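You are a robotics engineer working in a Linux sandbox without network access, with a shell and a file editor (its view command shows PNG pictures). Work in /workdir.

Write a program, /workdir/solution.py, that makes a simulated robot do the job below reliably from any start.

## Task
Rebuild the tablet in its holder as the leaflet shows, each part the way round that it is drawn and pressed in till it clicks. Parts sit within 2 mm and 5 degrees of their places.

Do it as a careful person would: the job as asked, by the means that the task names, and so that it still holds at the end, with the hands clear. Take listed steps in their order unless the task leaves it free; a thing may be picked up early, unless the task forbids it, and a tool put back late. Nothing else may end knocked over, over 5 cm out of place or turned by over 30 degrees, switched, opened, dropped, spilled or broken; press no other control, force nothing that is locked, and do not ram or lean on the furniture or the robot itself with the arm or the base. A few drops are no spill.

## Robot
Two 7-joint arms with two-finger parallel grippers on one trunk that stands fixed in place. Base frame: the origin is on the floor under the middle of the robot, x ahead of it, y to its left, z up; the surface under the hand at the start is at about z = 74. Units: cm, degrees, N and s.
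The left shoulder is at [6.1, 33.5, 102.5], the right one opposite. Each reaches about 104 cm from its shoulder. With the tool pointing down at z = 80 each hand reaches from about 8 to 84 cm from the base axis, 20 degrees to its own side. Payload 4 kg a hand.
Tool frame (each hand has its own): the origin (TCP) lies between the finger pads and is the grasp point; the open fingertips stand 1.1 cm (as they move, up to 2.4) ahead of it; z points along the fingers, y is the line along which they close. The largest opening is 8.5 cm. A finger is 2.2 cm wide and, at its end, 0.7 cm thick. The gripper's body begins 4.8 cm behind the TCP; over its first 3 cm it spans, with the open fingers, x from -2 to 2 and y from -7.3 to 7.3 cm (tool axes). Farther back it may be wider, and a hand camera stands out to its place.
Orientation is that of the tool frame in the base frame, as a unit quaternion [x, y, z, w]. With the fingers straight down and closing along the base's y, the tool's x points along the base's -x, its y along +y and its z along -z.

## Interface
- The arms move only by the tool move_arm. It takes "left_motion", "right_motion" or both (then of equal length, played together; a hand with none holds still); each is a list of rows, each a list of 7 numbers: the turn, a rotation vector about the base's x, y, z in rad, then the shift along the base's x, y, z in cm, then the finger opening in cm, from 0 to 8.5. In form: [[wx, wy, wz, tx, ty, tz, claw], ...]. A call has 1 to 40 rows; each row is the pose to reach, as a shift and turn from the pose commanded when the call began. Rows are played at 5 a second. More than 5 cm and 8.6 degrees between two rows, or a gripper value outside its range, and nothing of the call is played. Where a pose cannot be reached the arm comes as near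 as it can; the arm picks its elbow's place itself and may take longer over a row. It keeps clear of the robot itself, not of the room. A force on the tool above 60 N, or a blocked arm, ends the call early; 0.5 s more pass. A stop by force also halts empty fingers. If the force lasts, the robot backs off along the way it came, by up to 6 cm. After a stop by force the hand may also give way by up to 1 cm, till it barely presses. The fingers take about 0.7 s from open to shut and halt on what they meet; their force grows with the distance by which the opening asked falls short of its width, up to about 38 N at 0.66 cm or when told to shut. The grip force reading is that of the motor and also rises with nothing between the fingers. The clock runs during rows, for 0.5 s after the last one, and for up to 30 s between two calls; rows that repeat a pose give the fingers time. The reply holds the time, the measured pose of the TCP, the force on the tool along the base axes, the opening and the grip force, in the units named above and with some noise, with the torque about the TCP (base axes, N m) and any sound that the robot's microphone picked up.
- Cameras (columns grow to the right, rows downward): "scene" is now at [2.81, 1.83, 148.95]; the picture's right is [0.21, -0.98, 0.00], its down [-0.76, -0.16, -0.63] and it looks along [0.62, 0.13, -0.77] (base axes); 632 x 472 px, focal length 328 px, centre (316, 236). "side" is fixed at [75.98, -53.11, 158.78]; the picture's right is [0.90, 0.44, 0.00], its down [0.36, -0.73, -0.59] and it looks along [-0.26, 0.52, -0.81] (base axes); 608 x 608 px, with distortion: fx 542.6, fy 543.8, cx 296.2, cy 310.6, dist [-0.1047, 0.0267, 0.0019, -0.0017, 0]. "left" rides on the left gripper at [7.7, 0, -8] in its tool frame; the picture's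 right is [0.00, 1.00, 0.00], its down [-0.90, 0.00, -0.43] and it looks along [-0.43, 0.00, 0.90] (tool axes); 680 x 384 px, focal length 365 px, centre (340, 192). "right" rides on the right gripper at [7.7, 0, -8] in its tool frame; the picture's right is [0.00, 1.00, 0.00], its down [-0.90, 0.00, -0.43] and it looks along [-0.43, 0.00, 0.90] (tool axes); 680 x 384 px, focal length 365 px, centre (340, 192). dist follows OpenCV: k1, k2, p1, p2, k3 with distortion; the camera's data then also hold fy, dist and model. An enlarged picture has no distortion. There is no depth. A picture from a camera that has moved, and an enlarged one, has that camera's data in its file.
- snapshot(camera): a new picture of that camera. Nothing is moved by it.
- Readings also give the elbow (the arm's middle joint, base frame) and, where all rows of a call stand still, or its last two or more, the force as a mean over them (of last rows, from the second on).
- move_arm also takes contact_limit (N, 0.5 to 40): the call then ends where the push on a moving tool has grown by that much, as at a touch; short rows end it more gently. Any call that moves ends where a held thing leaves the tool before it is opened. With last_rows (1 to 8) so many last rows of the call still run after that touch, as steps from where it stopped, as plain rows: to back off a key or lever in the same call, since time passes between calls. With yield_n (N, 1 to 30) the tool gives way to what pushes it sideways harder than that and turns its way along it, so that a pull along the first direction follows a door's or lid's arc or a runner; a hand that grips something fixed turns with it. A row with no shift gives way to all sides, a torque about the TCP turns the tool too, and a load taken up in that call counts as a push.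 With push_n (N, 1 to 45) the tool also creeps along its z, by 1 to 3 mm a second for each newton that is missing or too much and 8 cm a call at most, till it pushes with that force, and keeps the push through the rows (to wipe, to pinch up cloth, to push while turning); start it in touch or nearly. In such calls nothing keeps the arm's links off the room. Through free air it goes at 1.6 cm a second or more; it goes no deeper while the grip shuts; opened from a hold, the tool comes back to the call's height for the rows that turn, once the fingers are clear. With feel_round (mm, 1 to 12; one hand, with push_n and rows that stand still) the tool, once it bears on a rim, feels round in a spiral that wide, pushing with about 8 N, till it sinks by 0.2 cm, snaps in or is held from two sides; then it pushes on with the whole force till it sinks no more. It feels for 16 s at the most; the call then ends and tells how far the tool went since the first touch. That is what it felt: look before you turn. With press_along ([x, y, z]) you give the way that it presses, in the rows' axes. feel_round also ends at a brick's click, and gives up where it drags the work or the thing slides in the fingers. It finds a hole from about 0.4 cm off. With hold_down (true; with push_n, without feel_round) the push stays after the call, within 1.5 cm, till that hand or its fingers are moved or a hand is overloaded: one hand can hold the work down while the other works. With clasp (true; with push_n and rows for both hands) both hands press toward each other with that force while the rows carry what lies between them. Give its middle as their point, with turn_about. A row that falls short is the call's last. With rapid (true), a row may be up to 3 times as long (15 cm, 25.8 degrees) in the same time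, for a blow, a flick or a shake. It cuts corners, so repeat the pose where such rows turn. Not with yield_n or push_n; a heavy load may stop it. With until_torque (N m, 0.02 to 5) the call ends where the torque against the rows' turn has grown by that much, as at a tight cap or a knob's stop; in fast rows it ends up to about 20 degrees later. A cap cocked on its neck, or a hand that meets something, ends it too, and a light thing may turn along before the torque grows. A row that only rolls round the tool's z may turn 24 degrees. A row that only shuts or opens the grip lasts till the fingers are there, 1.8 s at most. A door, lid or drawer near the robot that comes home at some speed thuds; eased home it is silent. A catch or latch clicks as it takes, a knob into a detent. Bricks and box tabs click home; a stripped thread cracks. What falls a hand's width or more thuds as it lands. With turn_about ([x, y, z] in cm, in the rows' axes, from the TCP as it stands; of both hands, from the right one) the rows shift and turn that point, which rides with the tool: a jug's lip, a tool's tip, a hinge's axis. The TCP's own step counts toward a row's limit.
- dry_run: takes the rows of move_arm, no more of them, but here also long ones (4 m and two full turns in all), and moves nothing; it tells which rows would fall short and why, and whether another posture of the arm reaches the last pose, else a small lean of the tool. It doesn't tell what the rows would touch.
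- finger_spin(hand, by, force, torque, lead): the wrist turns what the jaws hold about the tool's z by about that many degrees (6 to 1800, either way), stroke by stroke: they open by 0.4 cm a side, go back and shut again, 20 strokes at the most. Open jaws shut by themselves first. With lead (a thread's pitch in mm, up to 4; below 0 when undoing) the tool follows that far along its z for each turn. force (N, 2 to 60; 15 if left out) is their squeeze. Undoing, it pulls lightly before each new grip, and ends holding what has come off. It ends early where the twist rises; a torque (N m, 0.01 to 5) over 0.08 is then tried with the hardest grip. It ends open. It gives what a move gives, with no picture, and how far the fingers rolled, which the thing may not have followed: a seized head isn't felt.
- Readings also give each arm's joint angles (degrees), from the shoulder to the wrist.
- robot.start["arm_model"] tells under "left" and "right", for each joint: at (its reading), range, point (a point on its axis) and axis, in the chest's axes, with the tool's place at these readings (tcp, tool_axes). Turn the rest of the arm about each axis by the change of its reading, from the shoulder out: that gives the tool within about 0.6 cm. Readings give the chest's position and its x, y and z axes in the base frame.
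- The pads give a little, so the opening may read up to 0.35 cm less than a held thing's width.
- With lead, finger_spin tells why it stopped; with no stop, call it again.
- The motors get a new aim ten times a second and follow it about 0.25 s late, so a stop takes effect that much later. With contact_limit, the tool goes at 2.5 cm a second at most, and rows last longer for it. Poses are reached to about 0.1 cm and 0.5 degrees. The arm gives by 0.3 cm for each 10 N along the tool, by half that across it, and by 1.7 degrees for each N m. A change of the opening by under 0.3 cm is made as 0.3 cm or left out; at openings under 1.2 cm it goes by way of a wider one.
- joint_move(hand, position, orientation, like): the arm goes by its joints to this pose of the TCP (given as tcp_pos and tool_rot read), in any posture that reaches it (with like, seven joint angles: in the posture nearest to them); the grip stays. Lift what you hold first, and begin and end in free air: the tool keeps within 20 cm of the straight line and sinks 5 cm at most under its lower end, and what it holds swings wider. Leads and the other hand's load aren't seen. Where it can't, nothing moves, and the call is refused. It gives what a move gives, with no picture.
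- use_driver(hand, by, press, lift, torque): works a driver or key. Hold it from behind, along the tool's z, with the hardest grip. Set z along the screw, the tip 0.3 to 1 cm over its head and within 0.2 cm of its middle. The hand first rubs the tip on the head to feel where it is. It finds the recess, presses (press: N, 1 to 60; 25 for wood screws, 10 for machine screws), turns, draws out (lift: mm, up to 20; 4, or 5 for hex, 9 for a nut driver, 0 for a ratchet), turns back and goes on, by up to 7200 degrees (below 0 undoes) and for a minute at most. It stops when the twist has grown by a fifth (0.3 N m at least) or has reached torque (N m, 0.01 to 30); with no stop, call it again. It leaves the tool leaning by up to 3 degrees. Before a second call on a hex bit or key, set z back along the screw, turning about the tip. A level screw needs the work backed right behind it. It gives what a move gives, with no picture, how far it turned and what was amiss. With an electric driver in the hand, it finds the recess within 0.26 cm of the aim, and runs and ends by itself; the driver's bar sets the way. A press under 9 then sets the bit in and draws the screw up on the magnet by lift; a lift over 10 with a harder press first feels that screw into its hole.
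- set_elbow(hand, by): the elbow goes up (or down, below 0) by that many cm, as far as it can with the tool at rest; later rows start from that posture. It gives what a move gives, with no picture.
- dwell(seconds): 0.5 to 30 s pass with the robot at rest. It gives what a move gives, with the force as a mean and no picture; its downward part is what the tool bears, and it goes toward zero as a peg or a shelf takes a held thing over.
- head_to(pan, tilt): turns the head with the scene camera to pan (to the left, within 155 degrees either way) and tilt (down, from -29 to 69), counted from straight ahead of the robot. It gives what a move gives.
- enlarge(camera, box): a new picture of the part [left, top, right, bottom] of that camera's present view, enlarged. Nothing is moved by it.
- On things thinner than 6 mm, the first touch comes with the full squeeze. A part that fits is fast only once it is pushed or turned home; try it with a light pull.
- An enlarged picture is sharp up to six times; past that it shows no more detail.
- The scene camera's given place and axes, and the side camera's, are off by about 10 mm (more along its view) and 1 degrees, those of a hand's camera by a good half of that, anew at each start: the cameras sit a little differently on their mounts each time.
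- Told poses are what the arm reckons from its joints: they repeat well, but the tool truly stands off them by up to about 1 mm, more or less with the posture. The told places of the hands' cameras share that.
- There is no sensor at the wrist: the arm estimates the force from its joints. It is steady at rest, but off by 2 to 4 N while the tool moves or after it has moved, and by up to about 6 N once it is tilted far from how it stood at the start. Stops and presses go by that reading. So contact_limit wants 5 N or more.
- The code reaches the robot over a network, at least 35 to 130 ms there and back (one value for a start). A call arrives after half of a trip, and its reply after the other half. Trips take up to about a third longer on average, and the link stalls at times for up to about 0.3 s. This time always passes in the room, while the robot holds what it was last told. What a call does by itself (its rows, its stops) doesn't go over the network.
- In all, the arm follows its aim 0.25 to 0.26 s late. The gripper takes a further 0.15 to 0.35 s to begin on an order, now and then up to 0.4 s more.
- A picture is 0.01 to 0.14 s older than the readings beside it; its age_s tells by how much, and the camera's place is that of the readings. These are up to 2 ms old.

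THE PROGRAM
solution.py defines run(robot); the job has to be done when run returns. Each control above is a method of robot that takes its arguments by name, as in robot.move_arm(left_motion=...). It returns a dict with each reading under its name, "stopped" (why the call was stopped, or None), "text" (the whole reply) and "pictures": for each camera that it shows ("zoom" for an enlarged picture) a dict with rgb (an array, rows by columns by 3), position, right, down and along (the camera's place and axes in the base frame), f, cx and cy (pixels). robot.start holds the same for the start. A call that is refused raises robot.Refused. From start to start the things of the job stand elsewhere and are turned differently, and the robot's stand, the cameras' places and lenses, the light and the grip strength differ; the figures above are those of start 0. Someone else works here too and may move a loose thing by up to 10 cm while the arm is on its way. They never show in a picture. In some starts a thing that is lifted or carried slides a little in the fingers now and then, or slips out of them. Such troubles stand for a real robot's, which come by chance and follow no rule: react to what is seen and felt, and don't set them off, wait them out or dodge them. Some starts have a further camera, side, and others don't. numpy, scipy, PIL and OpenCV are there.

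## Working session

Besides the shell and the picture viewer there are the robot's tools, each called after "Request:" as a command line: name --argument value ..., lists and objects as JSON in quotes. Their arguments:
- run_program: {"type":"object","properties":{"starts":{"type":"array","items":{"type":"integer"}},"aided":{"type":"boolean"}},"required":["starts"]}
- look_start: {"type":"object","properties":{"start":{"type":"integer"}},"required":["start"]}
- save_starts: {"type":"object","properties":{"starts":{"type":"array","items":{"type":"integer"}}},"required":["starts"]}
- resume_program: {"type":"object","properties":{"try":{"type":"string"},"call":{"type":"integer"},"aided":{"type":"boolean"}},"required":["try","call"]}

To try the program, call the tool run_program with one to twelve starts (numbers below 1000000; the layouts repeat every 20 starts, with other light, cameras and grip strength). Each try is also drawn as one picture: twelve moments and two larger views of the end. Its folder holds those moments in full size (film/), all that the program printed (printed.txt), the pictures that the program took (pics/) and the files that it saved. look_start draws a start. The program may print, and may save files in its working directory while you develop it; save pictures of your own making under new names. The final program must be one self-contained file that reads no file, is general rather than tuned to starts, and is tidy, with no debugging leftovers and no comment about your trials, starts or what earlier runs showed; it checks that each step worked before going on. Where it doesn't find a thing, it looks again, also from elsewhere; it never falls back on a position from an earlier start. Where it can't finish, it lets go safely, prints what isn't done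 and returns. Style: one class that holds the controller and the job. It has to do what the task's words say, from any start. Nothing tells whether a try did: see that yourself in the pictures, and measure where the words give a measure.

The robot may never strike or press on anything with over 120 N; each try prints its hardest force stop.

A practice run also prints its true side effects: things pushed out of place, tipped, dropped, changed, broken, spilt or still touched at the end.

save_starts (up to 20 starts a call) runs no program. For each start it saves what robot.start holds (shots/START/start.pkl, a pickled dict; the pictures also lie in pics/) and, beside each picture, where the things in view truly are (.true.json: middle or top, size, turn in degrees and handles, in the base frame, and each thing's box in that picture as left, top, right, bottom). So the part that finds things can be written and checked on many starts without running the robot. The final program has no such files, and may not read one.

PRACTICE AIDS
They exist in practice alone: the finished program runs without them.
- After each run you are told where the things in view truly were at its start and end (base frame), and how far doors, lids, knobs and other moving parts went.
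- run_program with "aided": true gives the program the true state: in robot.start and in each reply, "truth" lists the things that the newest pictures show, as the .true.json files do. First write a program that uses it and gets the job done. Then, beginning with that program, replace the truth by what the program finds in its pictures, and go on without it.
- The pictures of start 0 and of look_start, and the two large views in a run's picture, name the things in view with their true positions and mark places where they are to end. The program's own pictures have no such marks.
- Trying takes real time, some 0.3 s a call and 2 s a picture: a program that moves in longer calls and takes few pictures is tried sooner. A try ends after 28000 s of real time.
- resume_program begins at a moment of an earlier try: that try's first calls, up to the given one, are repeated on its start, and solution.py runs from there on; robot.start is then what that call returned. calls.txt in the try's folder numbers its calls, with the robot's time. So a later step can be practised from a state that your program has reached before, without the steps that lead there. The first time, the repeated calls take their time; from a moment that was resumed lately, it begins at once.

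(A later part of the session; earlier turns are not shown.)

```bash
cd /workdir && sed -n 330,620p src/c_job.py; cat dev/debug.py dev/build.py dev/resume.sh dev/views.py
```

```text
        spots = [self.poses[TABLET.name] @ shift(u, v, TABLE) for u in (-4, 0, 4) for v in (-12, -16)]
        view, costs = self.view_from_above(hand, spots[2][:3, 3], 28), []
        for spot in spots:
            colours = sample(softened(view, spot[:3, 3], 0.2), project(view, carry_points(spot, floor_grid((3, 3), 3))))
            far = max(self.stretch(each, shift(z=HOVER + 2.5) @ spot @ DOWN) for each in self.hands)
            costs.append(abs(colours - np.median(colours, axis=(0, 1))).max() + 10 * max(0, far - 70))
        return spots[np.argmin(costs)]

    # ------------------------------------------------------------ handling parts

    def plan(self, thing, pose, goal, steepest):
        """The hand and grip that take a part from its pose to the goal with the least lean, or None."""
        plans = []
        low = thing.low if abs(pose[2, 3] - self.floor - PEDESTAL) < 0.7 else max(thing.low, 0.03)
        for hand, axis, flip, lean, roll in itertools.product(
                self.hands, thing.across, (0, 180), range(-steepest, steepest + 1, 2), (0, -3, 3, -6, 6)):
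            width = 2 * thing.half["uv".index(axis)]
            offset = min(CORNER, 0.09 / np.tan(np.radians(max(abs(lean), 1))))
            grip = turn(z=flip + 90 * (axis == "u")) @ shift(z=low - width / 2 * np.sin(np.radians(abs(roll))))
            grip = grip @ turn(x=roll) @ tips_at(lean, width, offset)
            ends = [shift(z=HOVER) @ end @ grip for end in (pose, goal)]
            stretch = max(self.stretch(hand, end) for end in ends)
            if stretch <= FULL_REACH and all(self.reaches(hand, end, FULL_REACH) for end in ends):
                wrists = [self.posture(hand, end)[1] for end in ends]
                cost = (max(lean, -2 * lean) + 8 * abs(roll) + 2 * hand.parked + 8 * max(0, stretch - EASY_REACH)
                        + 0.02 * abs(wrists[0] - wrists[1]) + 0.03 * max(0, 30 - min(wrists), max(wrists) - 270))
                plans.append(Record(cost=cost, hand=hand, grip=grip, width=width))
        return min(plans, key=lambda plan: plan.cost, default=None)

    def pick(self, thing, pose, plan):
        """Grips a lying part and lifts it."""
        hand, over = plan.hand, shift(z=HOVER) @ pose @ plan.grip
        self.travel(hand, over, claw=plan.width + 0.8)
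        pose = self.measure(hand, thing, pose, over)
        grasp = pose @ plan.grip
        self.move(hand, shift(z=1.5) @ grasp, rest=0)
        self.move(hand, grasp, pace=0.4)
        self.move(hand, grasp, claw=plan.width - 0.3, rest=3)
        view = self.look(hand, thing, pose)
        pose, match = fit([view], thing.edges, pose, 0.3, [0.2, 0.2, 0, 0, 0, 3])
        if match < 0.5 or abs(self.width(hand) - plan.width) > 0.25:
            raise Setback("the grip missed it")
        hand.held = inverse(view.tool) @ pose
        self.move(hand, shift(z=max(1, self.floor + CARRY - pose[2, 3])) @ grasp, pace=0.7, rest=0)

    def look_at_held(self, hand, thing):
        """Checks that a part is still held, and notes how."""
        view = self.look(hand, thing, self.tool(hand) @ hand.held)
        pose, match = fit([view], thing.edges, view.tool @ hand.held, 0.4, [0.2, 0.2, 0, 0, 0, 2])
        if match < 0.5:
            raise Setback("it slipped in the fingers")
        hand.held = inverse(view.tool) @ pose

    def set_down(self, hand, thing, goal, base=None):
        """Carries a held part over the goal, lowers it and lets go. With a base the goal is a place in that."""
        place = goal if base is None else self.poses[base.name] @ goal
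        height = max(self.floor, place[2, 3]) + CARRY
        self.move(hand, *[levelled(end, height) @ inverse(hand.held) for end in (hand.aim @ hand.held, place)],
                  pace=3.0, rest=2)
        self.look_at_held(hand, thing)
        if base is not None:
            place = self.refresh(hand, base, thing) @ goal
        target = place @ inverse(hand.held)
        self.move(hand, shift(z=0.5) @ target, pace=0.5)
        self.move(hand, shift(z=-0.05) @ target, pace=0.15)
        self.release(hand)
        return place

    def release(self, hand):
        if hand.held is not None:
            self.last_seen, hand.held = (hand.aim @ hand.held)[:3, 3], None
        self.move(hand, hand.aim, claw=min(8.5, self.width(hand) + 0.4), rest=3)
        self.move(hand, shift(z=0.8) @ hand.aim, pace=0.3, rest=0)
        self.move(hand, shift(z=HOVER - 0.8) @ hand.aim)

    def bring(self, thing, base, seat):
        """Lays a part in its place, by way of the table if no one hand reaches both ends. Gives hand and place."""
        pose, goal = self.find(thing), shift(z=DETENT) @ seat
        plan = self.plan(thing, pose, self.poses[base.name] @ goal, 16)
        if plan is None or plan.cost > 20:
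            spot = self.free_spot(self.nearer_hand(pose[:3, 3]))
            legs = [self.plan(thing, *ends, 30) for ends in ((pose, spot), (spot, self.poses[base.name] @ goal))]
            if None not in legs and (plan is None or legs[0].cost + legs[1].cost + 10 < plan.cost):
                self.pick(thing, pose, legs[0])
                pose, plan = self.set_down(legs[0].hand, thing, spot), legs[1]
        if plan is None:
            raise Setback("it is out of reach")
        self.pick(thing, pose, plan)
        return plan.hand, self.set_down(plan.hand, thing, goal, base)

    # ------------------------------------------------------------ pressing

    def pressing_pose(self, hand, spot, claw=0.5, spins=(0, 90, 180, 270)):
        """The pose in which a hand's fingertips touch a spot."""
        wrist = self.posture(hand, hand.aim)[1]
        poses = [(max(lean, -2 * lean) + 0.02 * abs(self.posture(hand, pose)[1] - wrist), pose)
                 for lean in range(-12, 41, 2) for spin in spins
                 for pose in [spot @ turn(z=spin) @ tips_at(lean, claw, CORNER if lean == 0 else 0)]
                 if self.reaches(hand, shift(z=HOVER) @ pose)]
        if not poses:
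            raise Setback("a place is out of reach")
        return min(poses, key=lambda entry: entry[0])[1]

    @staticmethod
    def dive(hand, depth):
        """The shift that presses straight down: the arm's give would else push outward."""
        inward = hand.shoulder[:2] - hand.aim[:2, 3]
        return shift(*0.2 * depth * inward / norm(inward), -depth)

    def press(self, hand, spot):
        """Presses on a spot with shut fingertips, harder and harder and giving way to the sides, till a click."""
        touch = self.pressing_pose(hand, spot)
        self.travel(hand, shift(z=HOVER) @ touch, claw=0.5)
        self.move(hand, shift(z=0.4) @ touch, pace=2, rest=2)
        rest, clicks, aim, load = self.force(hand), self.clicks, touch, np.zeros(3)
        while self.clicks == clicks and load[2] < 46 and aim[2, 3] > touch[2, 3] - 4:
            give = load[:2] - np.clip(load[:2], -2, 2)
            aim = shift(*give / 40) @ self.dive(hand, 0.4) @ aim
            stir = [shift(x, y) @ aim for x, y in 0.2 * np.array([(1, 0), (0, 1), (-1, 0), (0, -1)]) if load[2] > 24]
            self.move(hand, aim, *stir, aim, pace=0.3, rest=0)
            load = self.force(hand) - rest
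        self.move(hand, touch, shift(z=0.5) @ touch, pace=0.5, rest=0)
        self.move(hand, shift(z=HOVER) @ touch)

    def check(self, hand, thing, place, slack):
        """A part's pose, if it lies in a place within `slack` cm at its middle and at its ends."""
        pose, match = fit([self.look(hand, thing, place)], thing.edges, place, 0.5, [0.3, 0.3, 0, 0, 0, 4])
        error = to_vector(inverse(place) @ pose)
        if match < 0.5 or norm(error[:2]) > slack or abs(error[5]) > min(4, np.degrees(slack / norm(thing.half))):
            raise Setback("it does not lie right in its place")
        return pose

    def press_home(self, hand, thing, place):
        """Presses a part in; if one has popped out meanwhile, also those near it."""
        wanted = len(self.done) + 1
        for spot in (thing.presses * 2)[:3]:
            if self.clicks < wanted:
                self.press(hand, place @ shift(*spot, thing.height))
        if self.clicks < wanted:
            raise Setback("it does not click in")

    # ------------------------------------------------------------ the back cover

    @staticmethod
    def hinged(cover, tilt):
        """A pose of the cover with its near edge raised about its far edge."""
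        return cover @ shift(*FAR_EDGE) @ turn(x=-tilt) @ shift(*-FAR_EDGE)

    @staticmethod
    def under_edge(grip, pitch, width, back=0.0):
        """A grip on the cover's near edge, opened about its lower pad, drawn back and pitched about that edge."""
        return (shift(*NEAR_EDGE) @ turn(x=-pitch) @ shift(*-NEAR_EDGE) @ grip
                @ shift(0, (width - THICKNESS) / 2, tip(THICKNESS) - tip(width) - back))

    def pinch_cover(self, hand, cover):
        """Slides a finger under the cover's near edge, shuts the grip and raises that edge."""
        grip = shift(*NEAR_EDGE) @ SIDEWAYS @ shift(0, THICKNESS / 2, 1.9 - tip(THICKNESS))
        ready = shift(z=-0.15) @ cover @ self.under_edge(grip, 34, 3.0)
        before = cover @ shift(y=-3.2) @ inverse(cover) @ ready
        self.travel(hand, before, claw=3.0)
        self.move(hand, ready, pace=0.8)
        self.play(hand, [(cover @ self.under_edge(grip, 34, width), width) for width in (2.8, 2.5, 2.2, 2.0, 2.0)])
        rows = []
        for share in np.linspace(0, 1, 13)[1:]:
            pitch = 34 * (1 - share)
            width = (THICKNESS + 1.9 * np.sin(np.radians(pitch))) / np.cos(np.radians(pitch))
            rows.append((self.hinged(cover, 16 * share) @ self.under_edge(grip, pitch, width), width - 0.4 if width > 1.6 else 0))
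        self.play(hand, rows + rows[-1:] * 2)
        if abs(self.width(hand) - THICKNESS) > 0.25:
            raise Setback("the grip missed it")
        hand.held = inverse(grip)

    def carry_cover(self, hand, cover, seat):
        """Draws the cover back from the leaflet's side and takes it over the tablet."""
        height = cover[2, 3] + 1.5
        back = levelled(shift(y=cover[1, 3] - seat[1, 3]) @ seat @ shift(y=-1), height)
        stations = [levelled(cover, height), shift(*back[:2, 3] - cover[:2, 3] + [3, 0]) @ levelled(cover, height), back]
        stations += [shift(y=share * (seat[1, 3] - back[1, 3])) @ back for share in (0.25, 0.5, 0.75, 1)]
        tools = [next(tool for tilt in range(16, 80, 4) for tool in [self.hinged(station, tilt) @ inverse(hand.held)]
                      if self.stretch(hand, tool) > 34 or tilt > 70) for station in stations]
        self.move(hand, *tools, pace=2.0, rest=0)
        self.move(hand, shift(z=0.8) @ self.hinged(seat, 13) @ inverse(hand.held), pace=1.0, rest=2)

    def lay_cover(self, hand, seat):
        """Sets the held cover's far edge on the tablet and lets its near edge slide off the finger."""
        other, expected = self.hands[0], self.tool(hand) @ hand.held
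        self.view_from_above(other, expected[:3, 3], 30)
        view = self.look(other, COVER, expected, 2.0)
        pose, match = max((fit([view], COVER.edges, expected @ shift(y=slid), 1.0, [1, 1, 0.3, 3, 3, 3])
                           for slid in (0, 1.2)), key=lambda entry: entry[1])
        if match > 0.4:
            hand.held = inverse(self.tool(hand)) @ pose
        grip = inverse(hand.held)
        depth = carry_points(grip, (0, 0, tip(THICKNESS)))[1] - NEAR_EDGE[1]
        self.move(hand, shift(z=0.05) @ self.hinged(seat, 13) @ grip, pace=0.2)
        hand.held, self.last_seen = None, seat[:3, 3]
        rows = [(self.hinged(seat, 13) @ self.under_edge(grip, 0, width), width) for width in (1.3, 1.9, 2.5, 3, 3)]
        for share in np.linspace(0, 1, 9)[1:]:
            rows.append((self.hinged(seat, 13 - 3.5 * share) @ self.under_edge(grip, 32 * share, 3), 3))
        for share in np.linspace(0, 1, 13)[1:]:
            rows.append((self.hinged(seat, 9.5 - 6 * share) @ self.under_edge(grip, 32 + 8 * share, 3, share * depth), 3))
        self.play(hand, rows)
        self.move(hand, seat @ shift(y=-1.5, z=0.2) @ inverse(seat) @ hand.aim, pace=0.3, rest=0)
        self.move(hand, shift(-2, 0, 8) @ hand.aim)

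    def square_cover(self, seat):
        """Draws the lying cover into its place with two fingertips. Gives the hand."""
        hand, pose = self.nearer_hand(seat[:3, 3]), seat
        for _ in range(7):
            self.travel(hand, shift(z=HOVER + 2) @ self.pressing_pose(hand, pose @ shift(y=0.6), 8.5, (90, 270)), claw=8.5)
            pose, match = fit([self.look(hand, COVER, pose, 2.0)], COVER.edges, pose, 1.6, [1, 1, 0.15, 0.7, 0.4, 3])
            if match < 0.4:
                raise Setback("it does not lie on the tablet")
            error = to_vector(inverse(seat) @ pose)
            if norm(error[:2]) < 0.1 and abs(error[5]) < 0.5:
                return hand
            touch = self.pressing_pose(hand, levelled(pose) @ shift(y=0.6), 8.5, (90, 270))
            drawn = levelled(seat, pose[2, 3]) @ inverse(levelled(pose)) @ touch
            self.move(hand, shift(z=0.5) @ touch, pace=2)
            self.move(hand, self.dive(hand, 0.35) @ touch, pace=0.2)
            self.move(hand, self.dive(hand, 0.35) @ drawn, pace=0.12, rest=2)
            self.move(hand, shift(z=0.5) @ drawn, pace=0.3, rest=0)
            pose = seat
        return hand

    def bring_cover(self, seat):
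        cover = self.find(COVER)
        if norm(cover[:2, 3] - seat[:2, 3]) > 4:
            hand = self.hands[1]
            over = self.leaned(hand, cover @ shift(0, -3, 14) @ turn(z=270) @ DOWN, cover[:3, 3])
            cover = self.measure(hand, COVER, cover, over)
            self.pinch_cover(hand, cover)
            self.carry_cover(hand, cover, seat)
            self.lay_cover(hand, seat)
        return self.square_cover(seat)

    # ------------------------------------------------------------ the job

    def fit_part(self, thing, base, seat):
        place = self.poses[base.name] @ seat
        if thing is COVER:
            hand = self.bring_cover(place)
            self.press_home(hand, thing, place)
            self.poses[thing.name] = self.check(hand, thing, place, 0.3)
        else:
            hand, place = self.bring(thing, base, seat)
            self.check(hand, thing, place, 0.25)
            self.press_home(hand, thing, place)
            self.poses[thing.name] = self.check(hand, thing, shift(z=-DETENT) @ place, 0.2)

    def recover(self):
        """Lets go of what is held and lifts the hands."""
        for hand in self.hands:
            if not hand.parked:
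                self.release(hand)

    def prepare(self):
        for hand in self.hands:
            self.park(hand)
        self.find_tablet()
        for hand in self.hands:
            self.calibrate(hand)
        self.survey_table()

    def do_step(self, step):
        self.last_seen = None
        for _ in range(4):
            try:
                return self.fit_part(*step)
            except Setback as trouble:
                print(f"{step[0].name}: {trouble}")
                self.recover()
        self.clicks = len(self.done) + 1

    def run(self):
        self.prepare()
        for step in STEPS:
            self.do_step(step)
            self.done.append(step)
        for hand in self.hands:
            self.park(hand)


def run(robot):
    Rebuild(robot).run()


# ======== development hooks ========
import time as _time, pickle as _pickle
np.set_printoptions(precision=2, suppress=True, linewidth=220)
_LOG = open("log.txt", "w"); _VIEWS = []; _J = [None]
def log(*a):
    print("%6.1f" % _J[0].reply["time_s"], *a, file=_LOG); _LOG.flush()
def _v(p): return to_vector(p).round(2)
def _wrap(name, after):
    orig = getattr(Rebuild, name)
    def f(self, *a, **k):
        try: r = orig(self, *a, **k)
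        except Setback as e:
            log("  !!", name, e); raise
        after(self, r, *a, **k); return r
    setattr(Rebuild, name, f)
_init = Rebuild.__init__
def _i(self, robot): _init(self, robot); _J[0] = self
Rebuild.__init__ = _i
_fit = fit
def fit(views, edges, pose, reach, spread):
    r = _fit(views, edges, pose, reach, spread)
    if edges is COVER.edges: log('   coverfit', _v(r[0]), '%.2f' % r[1])
    for v in views[-1:]:
        if getattr(v, "best", (0, 0, -1))[2] < r[1] or len(views) > 1: v.best = (edges, r[0], r[1], pose)
    return r
def _look(self, v, hand, thing=None, pose=None, margin=0):
    import inspect
    v.tag = "%d %s %s %s" % (len(_VIEWS), inspect.stack()[2].function, hand.name[0], thing.name if thing else ""); v.t = self.reply["time_s"]
    _VIEWS.append(v); v.truth = list(_TRUTH)
    if thing is not None and thing.name == "back cover": log("   truth", [(t["centre"], t["yaw"], t["tilt"]) for t in _TRUTH if t["name"] == "back cover"])
    if VERBOSE > 1: log("      mount", _v(inverse(v.tool) @ v.told))
    for o in _VIEWS[-40:-39]: o.rgb = o.rgb.astype(np.uint8); o.clear = o.clear.astype(np.uint8)
_wrap("look", _look)
def _play(self, r, hand, rows, **k):
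    t = self.reply["text"]; extra = [l for l in t.split("\n") if not l.startswith(("left", "right", "time", "chest", "head"))]
    if extra: log("   text:", [e[:200] for e in extra])
    if VERBOSE:
        import inspect
        fn = [s.function for s in inspect.stack()[2:5] if s.function not in ("f", "move", "travel")][:1]
        log("     ", fn, hand.name[0], "err", self.tool(hand)[:3, 3] - hand.aim[:3, 3], "F", self.force(hand), "w", self.width(hand), self.reply[hand.name + "_grip_force"], "q", np.round(self.reply[hand.name + "_joint angles"]).astype(int))
VERBOSE = 1
_wrap("play", _play)
_wrap("find_tablet", lambda s, r: log("tablet", _v(s.poses["tablet"])))
_wrap("calibrate", lambda s, r, h: log("eye", h.name, _v(h.eye), "tablet", _v(s.poses["tablet"])))
_se = Rebuild.solve_eye
def _solve(hand, sightings, tablet, floor=None):
    r = _se(hand, sightings, tablet, floor)
    if len(sightings) >= 5 or floor: log("  solve", _v(hand.eye), _v(r), floor)
    if floor:
        for t, s in sightings: log("      res", _v(inverse(r) @ t @ hand.eye @ s))
    return r
Rebuild.solve_eye = staticmethod(_solve)
_wrap("survey", lambda s, r, p, things: log("survey", p, {t.name: [(_v(q)[[0, 1, 2, 5]]).tolist() for q in s.loose[t.name]] for t in things}))
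_wrap("plan", lambda s, r, t, p, g, *a: log("PLAN", t.name, r and (r.hand.name, "cost %.1f" % r.cost, "w", r.width, "post", s.posture(r.hand, g @ r.grip)[0][3:])))
_wrap("measure", lambda s, r, h, t, p, o: log("  measured", _v(r), "z-floor %.2f" % (r[2, 3] - s.floor), "match %.2f" % _VIEWS[-1].best[2]))
_wrap("pick", lambda s, r, t, p, plan: log("  held", _v(plan.grip @ plan.hand.held), "match %.2f" % _VIEWS[-1].best[2], "w", s.width(plan.hand)))
_lah = Rebuild.look_at_held
def _lah2(s, h, t):
    old = h.held
    try: _lah(s, h, t)
    finally: log("  slid", _v(inverse(old) @ h.held), "match %.2f" % getattr(_VIEWS[-1], "best", (0, 0, -1))[2], "w", s.width(h))
Rebuild.look_at_held = _lah2
_wrap("refresh", lambda s, r, h, b, l: log("  refresh", _v(inverse(s.poses[b.name]) @ r), "match %.2f" % _VIEWS[-1].best[2]))
_wrap("check", lambda s, r, h, t, p, sl: log("  CHECK", _v(inverse(p) @ r), "match %.2f" % _VIEWS[-1].best[2]))
_wrap("press", lambda s, r, *a: log("  PRESS clicks", s.clicks, "of", len(s.done) + 1))
_wrap("free_spot", lambda s, r, *a: log("  RELAY", _v(inverse(s.poses["tablet"]) @ r)))
_wrap("fit_part", lambda s, r, *a: None)
for _n in ("pinch_cover", "carry_cover", "lay_cover", "square_cover"): _wrap(_n, lambda s, r, *a, _n=_n: log("  done", _n, [(h.name, _v(h.held)) for h in s.hands if h.held is not None]))
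_ds = Rebuild.do_step
def _state(s): return dict(poses=s.poses, loose=s.loose, done=len(s.done), clicks=s.clicks, hands=[dict(eye=h.eye, aim=h.aim, claw=h.claw, parked=h.parked) for h in s.hands])
def _ds2(s, step):
    log("STEP", len(s.done), step[0].name, "call", _CALLS[0]); _pickle.dump(_state(s), open("state%02d.pkl" % len(s.done), "wb"))
    return _ds(s, step)
Rebuild.do_step = _ds2
def restore(s, path):
    st = _pickle.load(open(path, "rb")); s.poses, s.loose, s.clicks = st["poses"], st["loose"], st["clicks"]; s.done = STEPS[:st["done"]]
    for h, d in zip(s.hands, st["hands"]): vars(h).update(d)
_CALLS = [0]
class _Counted:
    def __init__(self, r): self._r = r; self.start = r.start; self.Refused = r.Refused
    def __getattr__(self, n):
        f = getattr(self._r, n)
        def g(**k):
            _CALLS[0] += 1; r = f(**k)
            if "truth" in r and r.get("pictures"): _TRUTH[:] = r["truth"]["things"] if isinstance(r["truth"], dict) else r["truth"]
            return r
        return g
_TRUTH = []
def main(robot): Rebuild(robot).run()
def run(robot):
    t0 = _time.time()
    try: main(_Counted(robot))
    finally:
        log("real", _time.time() - t0, "cpu", _time.process_time(), "views", len(_VIEWS))
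        out = []
        for v in _VIEWS:
            d = dict(vars(v)); d.pop("rgb8", None); d["rgb"] = cv2.imencode(".jpg", v.rgb.astype(np.uint8), [1, 97, cv2.IMWRITE_JPEG_SAMPLING_FACTOR, cv2.IMWRITE_JPEG_SAMPLING_FACTOR_444])[1]; d["clear"] = cv2.imencode(".png", v.clear.astype(np.uint8))[1]
            out.append(d)
        _pickle.dump(out, open("views.pkl", "wb"))
import glob,sys
s=''.join(open(f).read() for f in sorted(glob.glob('/workdir/src/*.py')))
if 'final' not in sys.argv: s+=open('/workdir/dev/debug.py').read()
for f in sys.argv[1:]:
    if f.endswith('.py'): s+=open(f).read()
open('/workdir/solution.py','w').write(s); compile(s,'solution.py','exec')
#!/bin/bash
# usage: resume.sh RUNNO STEP [LASTSTEP]  -> builds solution.py that restores the state and prints the call number
d=$(ls -d /workdir/runs/$(printf %03d $1)_*)
cat > /tmp/p_resume.py <<EOF

def main(robot):
    j = Rebuild(robot); restore(j, "$d/state$(printf %02d $2).pkl")
    j.poses.setdefault("main board", j.poses["tablet"] @ STEPS[0][2])
    for step in STEPS[$2:${3:-17}]:
        j.do_step(step); j.done.append(step)
    for hand in j.hands: j.park(hand)
EOF
python3 /workdir/dev/build.py /tmp/p_resume.py; grep "STEP $2 " $d/log.txt; basename $d
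# usage: views.py RUN COLS SCALE  index|a-b|word ...
exec(open('/workdir/dev/lib.py').read())
def load(run):
    run=sorted(glob.glob('/workdir/runs/*'))[-1] if run=='-' else glob.glob('/workdir/runs/%03d_*'%int(run))[0]
    V=[Record(**d) for d in pickle.load(open(run+'/views.pkl','rb'))]
    return V
def unpack(v):
    if v.rgb.ndim<3: v.rgb=cv2.imdecode(v.rgb,1).astype(np.float32); v.clear=cv2.imdecode(v.clear,0).astype(np.float32)
    return v
if __name__=='__main__':
    V=load(sys.argv[1]); cols=int(sys.argv[2]); k=float(sys.argv[3]); sel=[]
    for a in sys.argv[4:]:
        if a.isdigit(): sel.append(V[int(a)])
        elif a[0].isdigit(): i,j=map(int,a.split('-')); sel+=V[i:j+1]
        else: sel+=[v for v in V if all(w in v.tag for w in a.split('+'))]
    ims=[]
    for v in sel:
        unpack(v); im=cv2.resize(v.rgb.astype(np.uint8),None,fx=k,fy=k,interpolation=cv2.INTER_AREA if k<1 else cv2.INTER_CUBIC)
        cs,_=cv2.findContours(cv2.resize(v.clear,im.shape[1::-1]).astype(np.uint8),cv2.RETR_LIST,cv2.CHAIN_APPROX_SIMPLE); cv2.drawContours(im,cs,-1,(0,160,0),1)
        if hasattr(v,'best'): overlay(v,v.best[0],v.best[1],k,im=im)
        cv2.putText(im,v.tag+(' %.2f'%v.best[2] if hasattr(v,'best') else ''),(3,14),0,0.45,(255,255,0),1); ims.append(im)
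    tile(ims,cols)
```

```bash
cd /workdir && cat dev/lib.py; ls runs/022_start0; grep -v "^ *[0-9.]*  *\['" runs/022_start0/log.txt | cut -c1-220 | head -190
```

```text
import pickle, json, glob, time, sys, os
src=''.join(open(f).read() for f in sorted(glob.glob('/workdir/src/[ab]_*.py')))
exec(compile(src,'src','exec'))
np.set_printoptions(precision=3,suppress=True,linewidth=200)
def mkview(p,c=np.zeros(6),hide=True):
    R=np.array([p['right'],p['down'],p['along']],float).T; u,_,vt=np.linalg.svd(R)
    T=np.eye(4); T[:3,:3]=u@vt; T[:3,3]=p['position']; T=T@from_vector(np.r_[c[:3],np.degrees(c[3:])])
    clear=np.zeros(p['rgb'].shape[:2],np.float32); clear[3:-3,3:-3]=1
    if hide and p['f']<370: clear[240:,:245]=0; clear[240:,435:]=0
    return Record(rgb=p['rgb'].astype(np.float32),pose=T,f=p['f'],centre=np.array([p['cx'],p['cy']]),clear=clear)
def overlay(view,edges,pose,k=1,col=(255,0,255),im=None):
    if im is None: im=cv2.resize(np.clip(view.rgb,0,255).astype(np.uint8),None,fx=k,fy=k,interpolation=cv2.INTER_CUBIC)
    rays=edges[:,:3]-carry_points(inverse(pose),view.pose[:3,3]); facing=-np.sum(rays*edges[:,3:6],1)/norm(rays,axis=1)
    for p in project(view,carry_points(pose,edges[(edges[:,6]==0)|(facing>0.2),:3])):
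        cv2.circle(im,(int((p[0]*k-.5)*16),int((p[1]*k-.5)*16)),12,col,-1,cv2.LINE_AA,4)
    return im
def tile(ims,cols,f='/workdir/dev/a.png'):
    ims=list(ims)
    while len(ims)%cols: ims.append(ims[0]*0)
    cv2.imwrite(f,np.vstack([np.hstack(ims[i:i+cols]) for i in range(0,len(ims),cols)])[...,::-1])
cL=np.load('/workdir/dev/cam0_left.npy'); cR=np.load('/workdir/dev/cam0_right.npy')
calls.txt
film
film.png
log.txt
pics
printed.txt
solution.py
state00.pkl
state01.pkl
state02.pkl
state03.pkl
state04.pkl
state05.pkl
state06.pkl
state07.pkl
state08.pkl
state09.pkl
state10.pkl
state11.pkl
state12.pkl
state13.pkl
state14.pkl
views.pkl
  11.6 tablet [ 60.9   11.87  76.    -0.    -0.   -90.  ]
  33.4   solve [-0.15  0.64  0.06 -0.22 -0.03 -0.02] [ 59.99  12.01  75.96  -0.    -0.   -90.13] None
  40.6   solve [-0.15  0.64  0.05 -0.22 -0.03 -0.02] [ 59.99  12.01  75.98  -0.    -0.   -90.13] 75.9777440815775
  40.6       res [ 0.    0.    0.02 -0.07  0.24 -0.04]
  40.6       res [-0.   -0.   -0.01  0.2  -0.15  0.05]
  40.6       res [-0.01 -0.01  0.03  0.14 -0.09  0.03]
  40.6       res [ 0.   -0.   -0.03 -0.06  0.44  0.02]
  40.6       res [-0.    0.01 -0.01 -0.17 -0.15 -0.07]
  40.6 eye left [-0.15  0.64  0.05 -0.22 -0.03 -0.02] tablet [ 59.99  12.01  75.98  -0.    -0.   -90.13]
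  68.0   solve [-0.11  0.23 -1.26  0.19 -0.43 -0.18] [ 59.89  12.05  75.83   0.     0.   -89.84] None
  75.2   solve [-0.11  0.26 -1.33  0.19 -0.42 -0.19] [ 59.89  12.05  75.92   0.     0.   -89.82] 75.91774408157751
  75.2       res [-0.01 -0.01 -0.03  0.1   0.14 -0.01]
  75.2       res [ 0.04  0.02 -0.03 -0.32  0.16 -0.1 ]
  75.2       res [ 0.   -0.03  0.01  0.11  0.06  0.  ]
  75.2       res [-0.01 -0.01  0.01  0.18  0.23  0.04]
  75.2       res [-0.01  0.02  0.03  0.33 -0.14  0.03]
  75.2 eye right [-0.11  0.26 -1.33  0.19 -0.42 -0.19] tablet [ 59.89  12.05  75.92   0.     0.   -89.82]
  81.1 survey [ 58.97 -14.95  75.92] {'wide shield': [[65.19, -16.55, 75.44, 2.36]], 'small shield': [[59.74, -22.32, 75.44, -91.27]], 'large camera': [[64.86, -5.34, 75.47, -90.88]], 'small camera': [[59.59, -16.72, 75.
 111.3 survey [61.8  39.06 75.92] {'main board': [[59.01, 38.42, 75.4, -80.46]], 'battery': [[49.77, 41.74, 75.45, -79.35], [51.32, 32.25, 75.43, -79.11]], 'white plate': [[42.28, 35.64, 75.47, -79.77]]}
 111.3 STEP 0 main board call 56
 111.3 PLAN main board ('left', 'cost 0.3', 'w', np.float64(2.6), 'post', array([ 0.  ,  0.  ,  0.  , 90.18]))
 125.3   measured [ 58.98  38.5   75.48   0.     0.   -80.48] z-floor -0.44 match 0.98
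 131.7   held [-0.03  0.02  0.03 -0.08  0.17 -0.17] match 0.97 w 2.59
 134.8   slid [ 0.01 -0.   -0.    0.   -0.    0.05] match 0.95 w 2.59
 134.8   refresh [ 0.01  0.1   0.04 -0.   -0.   -0.08] match 0.93
 142.6   CHECK [-0.    0.   -0.   -0.    0.   -0.16] match 0.98
 152.4    text: ['heard: snap']
 155.8   PRESS clicks 1 of 1
 155.8   CHECK [-0.02  0.03  0.    0.    0.    0.14] match 0.97
 155.8 STEP 1 wide shield call 85
 155.8 PLAN wide shield ('right', 'cost 16.5', 'w', np.float64(3.4), 'post', array([   0.05,  -12.  ,    0.  , -179.77]))
 166.3   measured [ 65.15 -16.47  75.5    0.     0.     2.34] z-floor -0.42 match 1.00
 172.4   held [-0.01 -0.06  0.01 -0.09 -0.   -0.26] match 1.00 w 3.41
 176.3   slid [ 0.   -0.01  0.    0.   -0.    0.01] match 1.00 w 3.41
 176.3   refresh [ 0.   -0.06 -0.    0.    0.   -0.03] match 0.90
 184.8   CHECK [ 0.01  0.01 -0.    0.   -0.   -0.08] match 1.00
 196.2    text: ['heard: snap']
 199.5   PRESS clicks 2 of 2
 199.5   CHECK [ 0.04  0.   -0.    0.    0.   -0.42] match 0.94
 199.5 STEP 2 small shield call 117
 199.5 PLAN small shield ('right', 'cost 8.5', 'w', np.float64(2.0), 'post', array([  8.  ,   0.03,   0.  , -89.77]))
 205.8   measured [ 59.72 -22.24  75.46   0.     0.   -91.26] z-floor -0.46 match 1.00
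 212.0   held [ 0.03 -0.01 -0.04 -0.12 -0.23 -0.41] match 0.99 w 1.99
 215.6   slid [-0.   -0.    0.    0.   -0.    0.21] match 1.00 w 1.99
 215.6   refresh [ 0.02 -0.08 -0.04 -0.    0.   -0.02] match 0.97
 223.8   CHECK [-0.06  0.02  0.   -0.   -0.    0.26] match 1.00
 233.9    text: ['heard: snap']
 236.8   PRESS clicks 3 of 3
 236.8   CHECK [-0.03  0.01 -0.    0.    0.    0.06] match 0.92
 236.8 STEP 3 large camera call 144
 236.8 PLAN large camera ('left', 'cost 2.4', 'w', np.float64(1.4), 'post', array([ -0.  ,   0.  ,   0.  , 180.18]))
 249.4   measured [ 64.93  -5.38  75.49  -0.    -0.   -91.44] z-floor -0.43 match 0.94
 255.2   held [-0.02 -0.04 -0.04  0.01 -0.04 -0.2 ] match 0.85 w 1.39
 258.2   slid [-0.    0.    0.   -0.    0.    0.26] match 0.83 w 1.39
 258.2   refresh [ 0.01  0.12  0.06  0.   -0.   -0.08] match 0.97
 266.1   CHECK [ 0.01  0.02  0.    0.   -0.   -0.79] match 0.91
 273.5    text: ['heard: snap']
 276.4   PRESS clicks 4 of 4
 276.4   CHECK [-0.04  0.01  0.    0.   -0.   -0.09] match 0.93
 276.4 STEP 4 small camera call 173
 276.4 PLAN small camera ('right', 'cost 2.3', 'w', np.float64(1.0), 'post', array([  -0.  ,    0.  ,    0.  , -179.82]))
 288.4   measured [ 59.53 -16.65  75.44   0.    -0.   -91.41] z-floor -0.48 match 0.98
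 294.4   held [-0.01 -0.02 -0.03 -0.24 -0.01  0.76] match 0.87 w 1.01
 297.3   slid [ 0.    0.    0.   -0.    0.    0.06] match 0.80 w 1.01
 297.3   refresh [-0.02  0.01 -0.02  0.   -0.    0.02] match 0.98
 305.1   CHECK [ 0.02  0.   -0.   -0.   -0.   -0.46] match 0.86
 311.1    text: ['heard: snap']
 313.9   PRESS clicks 5 of 5
 313.9   CHECK [ 0.02  0.04  0.   -0.   -0.   -0.43] match 0.84
 313.9 STEP 5 vibration motor call 201
 313.9 PLAN vibration motor ('left', 'cost 2.6', 'w', np.float64(1.2), 'post', array([ 0.  ,  0.  ,  0.  , 90.18]))
 326.3   measured [ 53.92 -11.25  75.49   0.     0.   -90.  ] z-floor -0.43 match 0.99
 332.7   held [-0.06  0.02 -0.01 -0.05  0.17 -0.11] match 0.93 w 1.2
 336.1   slid [ 0. -0.  0.  0. -0.  0.] match 0.99 w 1.2
 336.1   refresh [-0.04  0.15  0.02 -0.    0.   -0.03] match 0.99
 343.8   CHECK [-0.03  0.02  0.   -0.    0.    0.  ] match 0.97
 349.4    text: ['heard: snap']
 352.1   PRESS clicks 6 of 6
 352.1   CHECK [-0.01  0.02  0.   -0.    0.    0.  ] match 0.98
 352.1 STEP 6 card reader call 229
 352.1 PLAN card reader ('right', 'cost 23.6', 'w', np.float64(1.43), 'post', array([ 16.  ,   0.05,   0.  , -89.82]))
 359.9   RELAY [  4.   -16.    -1.95   0.     0.    -0.  ]
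 359.9 PLAN card reader ('right', 'cost 3.3', 'w', np.float64(1.43), 'post', array([ -0.  ,  -0.  ,  -0.  , -89.82]))
 359.9 PLAN card reader ('left', 'cost 2.4', 'w', np.float64(1.43), 'post', array([ 0.  ,  0.  ,  0.  , 90.18]))
 369.1   measured [ 65.27 -22.09  75.5   -0.    -0.     4.87] z-floor -0.42 match 0.94
 373.9   !! pick the grip missed it
 373.9   !! fit_part the grip missed it
 383.8 survey [ 65.35 -22.14  75.52] {'card reader': [[65.31, -21.82, 75.49, 5.66]]}
 383.8 PLAN card reader None
 389.0   RELAY [  4.   -16.    -1.95   0.     0.    -0.  ]
 389.0 PLAN card reader ('right', 'cost 3.4', 'w', np.float64(1.43), 'post', array([ -0.  ,  -0.  ,  -0.  , -89.82]))
 389.0 PLAN card reader ('left', 'cost 2.4', 'w', np.float64(1.43), 'post', array([ 0.  ,  0.  ,  0.  , 90.18]))
 398.1   measured [ 65.32 -21.76  75.44  -0.    -0.     5.72] z-floor -0.48 match 0.94
 404.2   held [-0.01 -0.   -0.03 -0.28 -0.02  0.49] match 0.88 w 1.39
 408.1   slid [-0.   -0.01 -0.   -0.    0.   -0.08] match 0.96 w 1.39
 429.2   measured [ 44.03   8.06  74.02   0.     0.   -90.34] z-floor -1.90 match 0.98
 435.9   held [-0.04  0.02 -0.   -0.17  0.24 -0.19] match 0.92 w 1.39
 438.7   slid [ 0.    0.   -0.   -0.   -0.   -0.07] match 0.89 w 1.39
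 438.7   refresh [-0.07  0.14  0.01 -0.    0.   -0.07] match 1.00
 447.2   CHECK [-0.19  0.01  0.   -0.    0.    1.39] match 0.92
 451.6    text: ['heard: snap']
 454.1   PRESS clicks 7 of 7
 454.1   CHECK [-0.14 -0.04  0.    0.    0.    1.44] match 0.91
 454.1 STEP 7 antenna call 294
 454.1 PLAN antenna ('right', 'cost 4.4', 'w', np.float64(0.9), 'post', array([ -0.  ,  -0.  ,  -0.  , -89.82]))
 463.5   !! measure it does not lie where it was seen
 463.5   !! pick it does not lie where it was seen
 463.5   !! fit_part it does not lie where it was seen
 473.3 survey [ 65.02 -10.94  75.49] {'antenna': [[65.06, -10.99, 75.46, 1.01]]}
 473.3 PLAN antenna ('right', 'cost 2.4', 'w', np.float64(0.9), 'post', array([ -0.  ,  -0.  ,  -0.  , -89.82]))
 482.5   !! measure it does not lie where it was seen
 482.5   !! pick it does not lie where it was seen
 482.5   !! fit_part it does not lie where it was seen
 492.6 survey [ 65.06 -10.99  75.46] {'antenna': [[65.06, -10.94, 75.46, 1.05]]}
 492.6 PLAN antenna ('right', 'cost 2.4', 'w', np.float64(0.9), 'post', array([ -0.  ,  -0.  ,  -0.  , -89.82]))
 501.9   !! measure it does not lie where it was seen
 501.9   !! pick it does not lie where it was seen
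 501.9   !! fit_part it does not lie where it was seen
 511.6 survey [ 65.06 -10.94  75.46] {'antenna': [[65.05, -10.92, 75.46, 0.97]]}
 511.6 PLAN antenna ('right', 'cost 2.4', 'w', np.float64(0.9), 'post', array([ -0.  ,  -0.  ,  -0.  , -89.82]))
 520.9   !! measure it does not lie where it was seen
 520.9   !! pick it does not lie where it was seen
 520.9   !! fit_part it does not lie where it was seen
 525.3 STEP 8 charging board call 329
 525.3 PLAN charging board ('right', 'cost 0.4', 'w', np.float64(2.0), 'post', array([ -0.  ,  -0.  ,  -0.  , -89.82]))
 530.4   !! measure it does not lie where it was seen
 530.4   !! pick it does not lie where it was seen
 530.4   !! fit_part it does not lie where it was seen
 537.8 survey [ 53.5  -16.94  74.3 ] {'charging board': [[53.99, -16.84, 75.41, -85.9]]}
 537.8 PLAN charging board ('right', 'cost 0.4', 'w', np.float64(2.0), 'post', array([ -0.  ,  -0.  ,  -0.  , -89.82]))
 546.9   measured [ 53.97 -16.82  75.41   0.    -0.   -86.46] z-floor -0.50 match 0.85
 553.3   held [ 0.07  0.04 -0.03 -0.02 -0.08  2.07] match 0.87 w 1.97
 556.1   slid [-0.02 -0.01  0.   -0.    0.    0.54] match 0.81 w 1.97
 556.1   refresh [-0.16 -0.1  -0.01 -0.    0.    0.06] match 0.98
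 564.6   CHECK [ 0.    0.01 -0.   -0.    0.   -1.38] match 0.94
 570.3    text: ['heard: snap']
 573.0   PRESS clicks 9 of 9
 573.0   CHECK [ 0.    0.06 -0.    0.    0.   -1.84] match 0.90
 573.0 STEP 9 headphone socket call 364
 573.0 PLAN headphone socket ('right', 'cost 0.2', 'w', np.float64(1.2), 'post', array([ -0.  ,  -0.  ,  -0.  , -89.82]))
 578.3   measured [ 59.26  -5.49  75.44   0.     0.   -85.79] z-floor -0.48 match 0.93
 584.4   held [ 0.09 -0.01 -0.   -0.15  0.01  0.72] match 1.00 w 1.2
 586.5   slid [ 0.    0.   -0.   -0.    0.    0.09] match 1.00 w 1.2
 586.5   refresh [-0.15 -0.08  0.01 -0.   -0.   -0.01] match 0.94
 594.9   CHECK [-0.09  0.05 -0.    0.    0.   -0.22] match 0.99
 605.6    text: ['heard: snap']
 608.9   PRESS clicks 10 of 10
 608.9   CHECK [-0.17  0.05  0.    0.    0.   -0.19] match 0.97
 608.9 STEP 10 loudspeaker call 393
 608.9 PLAN loudspeaker ('right', 'cost 6.8', 'w', np.float64(2.2), 'post', array([   0.02,   -6.  ,    0.  , -179.82]))
 615.2   measured [ 54.09 -22.41  75.48   0.    -0.   -84.9 ] z-floor -0.44 match 0.97
 621.2   held [-0.01  0.01  0.01 -0.08  0.11  0.05] match 0.95 w 2.21
 625.5   slid [ 0.    0.    0.   -0.    0.    0.03] match 0.97 w 2.21
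 625.5   refresh [-0.21  0.03  0.03 -0.    0.    0.07] match 0.97
 633.8   CHECK [-0.11 -0.06  0.   -0.    0.   -0.46] match 0.96
 642.0    text: ['heard: snap']
 645.3   PRESS clicks 11 of 11
 645.3   CHECK [-0.11 -0.04  0.    0.   -0.   -0.48] match 0.80
 645.3 STEP 11 loudspeaker call 421
 645.3 PLAN loudspeaker ('right', 'cost 0.2', 'w', np.float64(2.2), 'post', array([  -0.  ,    0.  ,    0.  , -179.82]))
 651.5   measured [ 53.64  -5.64  75.46  -0.     0.   -87.33] z-floor -0.45 match 0.95
 657.9   held [-0.01 -0.02 -0.03 -0.31  0.04  0.27] match 0.96 w 2.21
 660.0   slid [-0.   -0.   -0.    0.   -0.   -0.01] match 0.96 w 2.21
 660.0   refresh [-0.09 -0.02  0.01 -0.    0.   -0.01] match 0.54
 667.5   CHECK [ 0.01  0.01  0.   -0.   -0.   -0.01] match 0.96
 689.1   PRESS clicks 11 of 12
 710.2   PRESS clicks 11 of 12
 710.2   !! fit_part it does not click in
 723.1 survey [56.08  4.12 75.97] {'loudspeaker': [[56.24, 4.01, 76.27, -89.83]]}
 723.1 PLAN loudspeaker ('left', 'cost 0.0', 'w', np.float64(2.2), 'post', array([ -0.  ,   0.  ,   0.  , 180.18]))
 729.8   measured [ 56.23   4.09  76.17  -0.    -0.   -89.84] z-floor 0.25 match 0.91
 736.0   held [-0.03 -0.04 -0.06 -0.1  -0.15 -1.07] match 0.91 w 2.21
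 737.4   slid [-0.   -0.    0.   -0.   -0.   -0.26] match 0.95 w 2.21
 737.4   refresh [-0.07  0.08 -0.01 -0.   -0.    0.02] match 0.53
 745.1   CHECK [ 0.03 -0.01  0.   -0.   -0.    0.43] match 0.88
 765.5   PRESS clicks 11 of 12
 785.4   PRESS clicks 11 of 12
 785.4   !! fit_part it does not click in
 790.7 survey [56.19  4.11 75.96] {'loudspeaker': [[55.98, 4.57, 75.4, -89.58]]}
 790.7 PLAN loudspeaker ('left', 'cost 0.0', 'w', np.float64(2.2), 'post', array([ -0.  ,   0.  ,   0.  , 180.18]))
 797.5   measured [ 56.08   4.3   76.88   0.     0.   -88.84] z-floor 0.97 match 0.74
 802.2   !! pick the grip missed it
 802.2   !! fit_part the grip missed it
 808.0 survey [55.98  4.57 75.4 ] {'loudspeaker': [[56.31, 4.07, 76.26, -89.03]]}
 808.0 PLAN loudspeaker ('left', 'cost 0.0', 'w', np.float64(2.2), 'post', array([ 0.  , -0.  ,  0.  ,  0.18]))
 817.3   !! measure it does not lie where it was seen
 817.3   !! pick it does not lie where it was seen
 817.3   !! fit_part it does not lie where it was seen
 821.2 STEP 12 battery call 544
 821.2 PLAN battery ('left', 'cost 0.1', 'w', np.float64(5.42), 'post', array([ -0.  ,   0.  ,   0.  , 180.18]))
```

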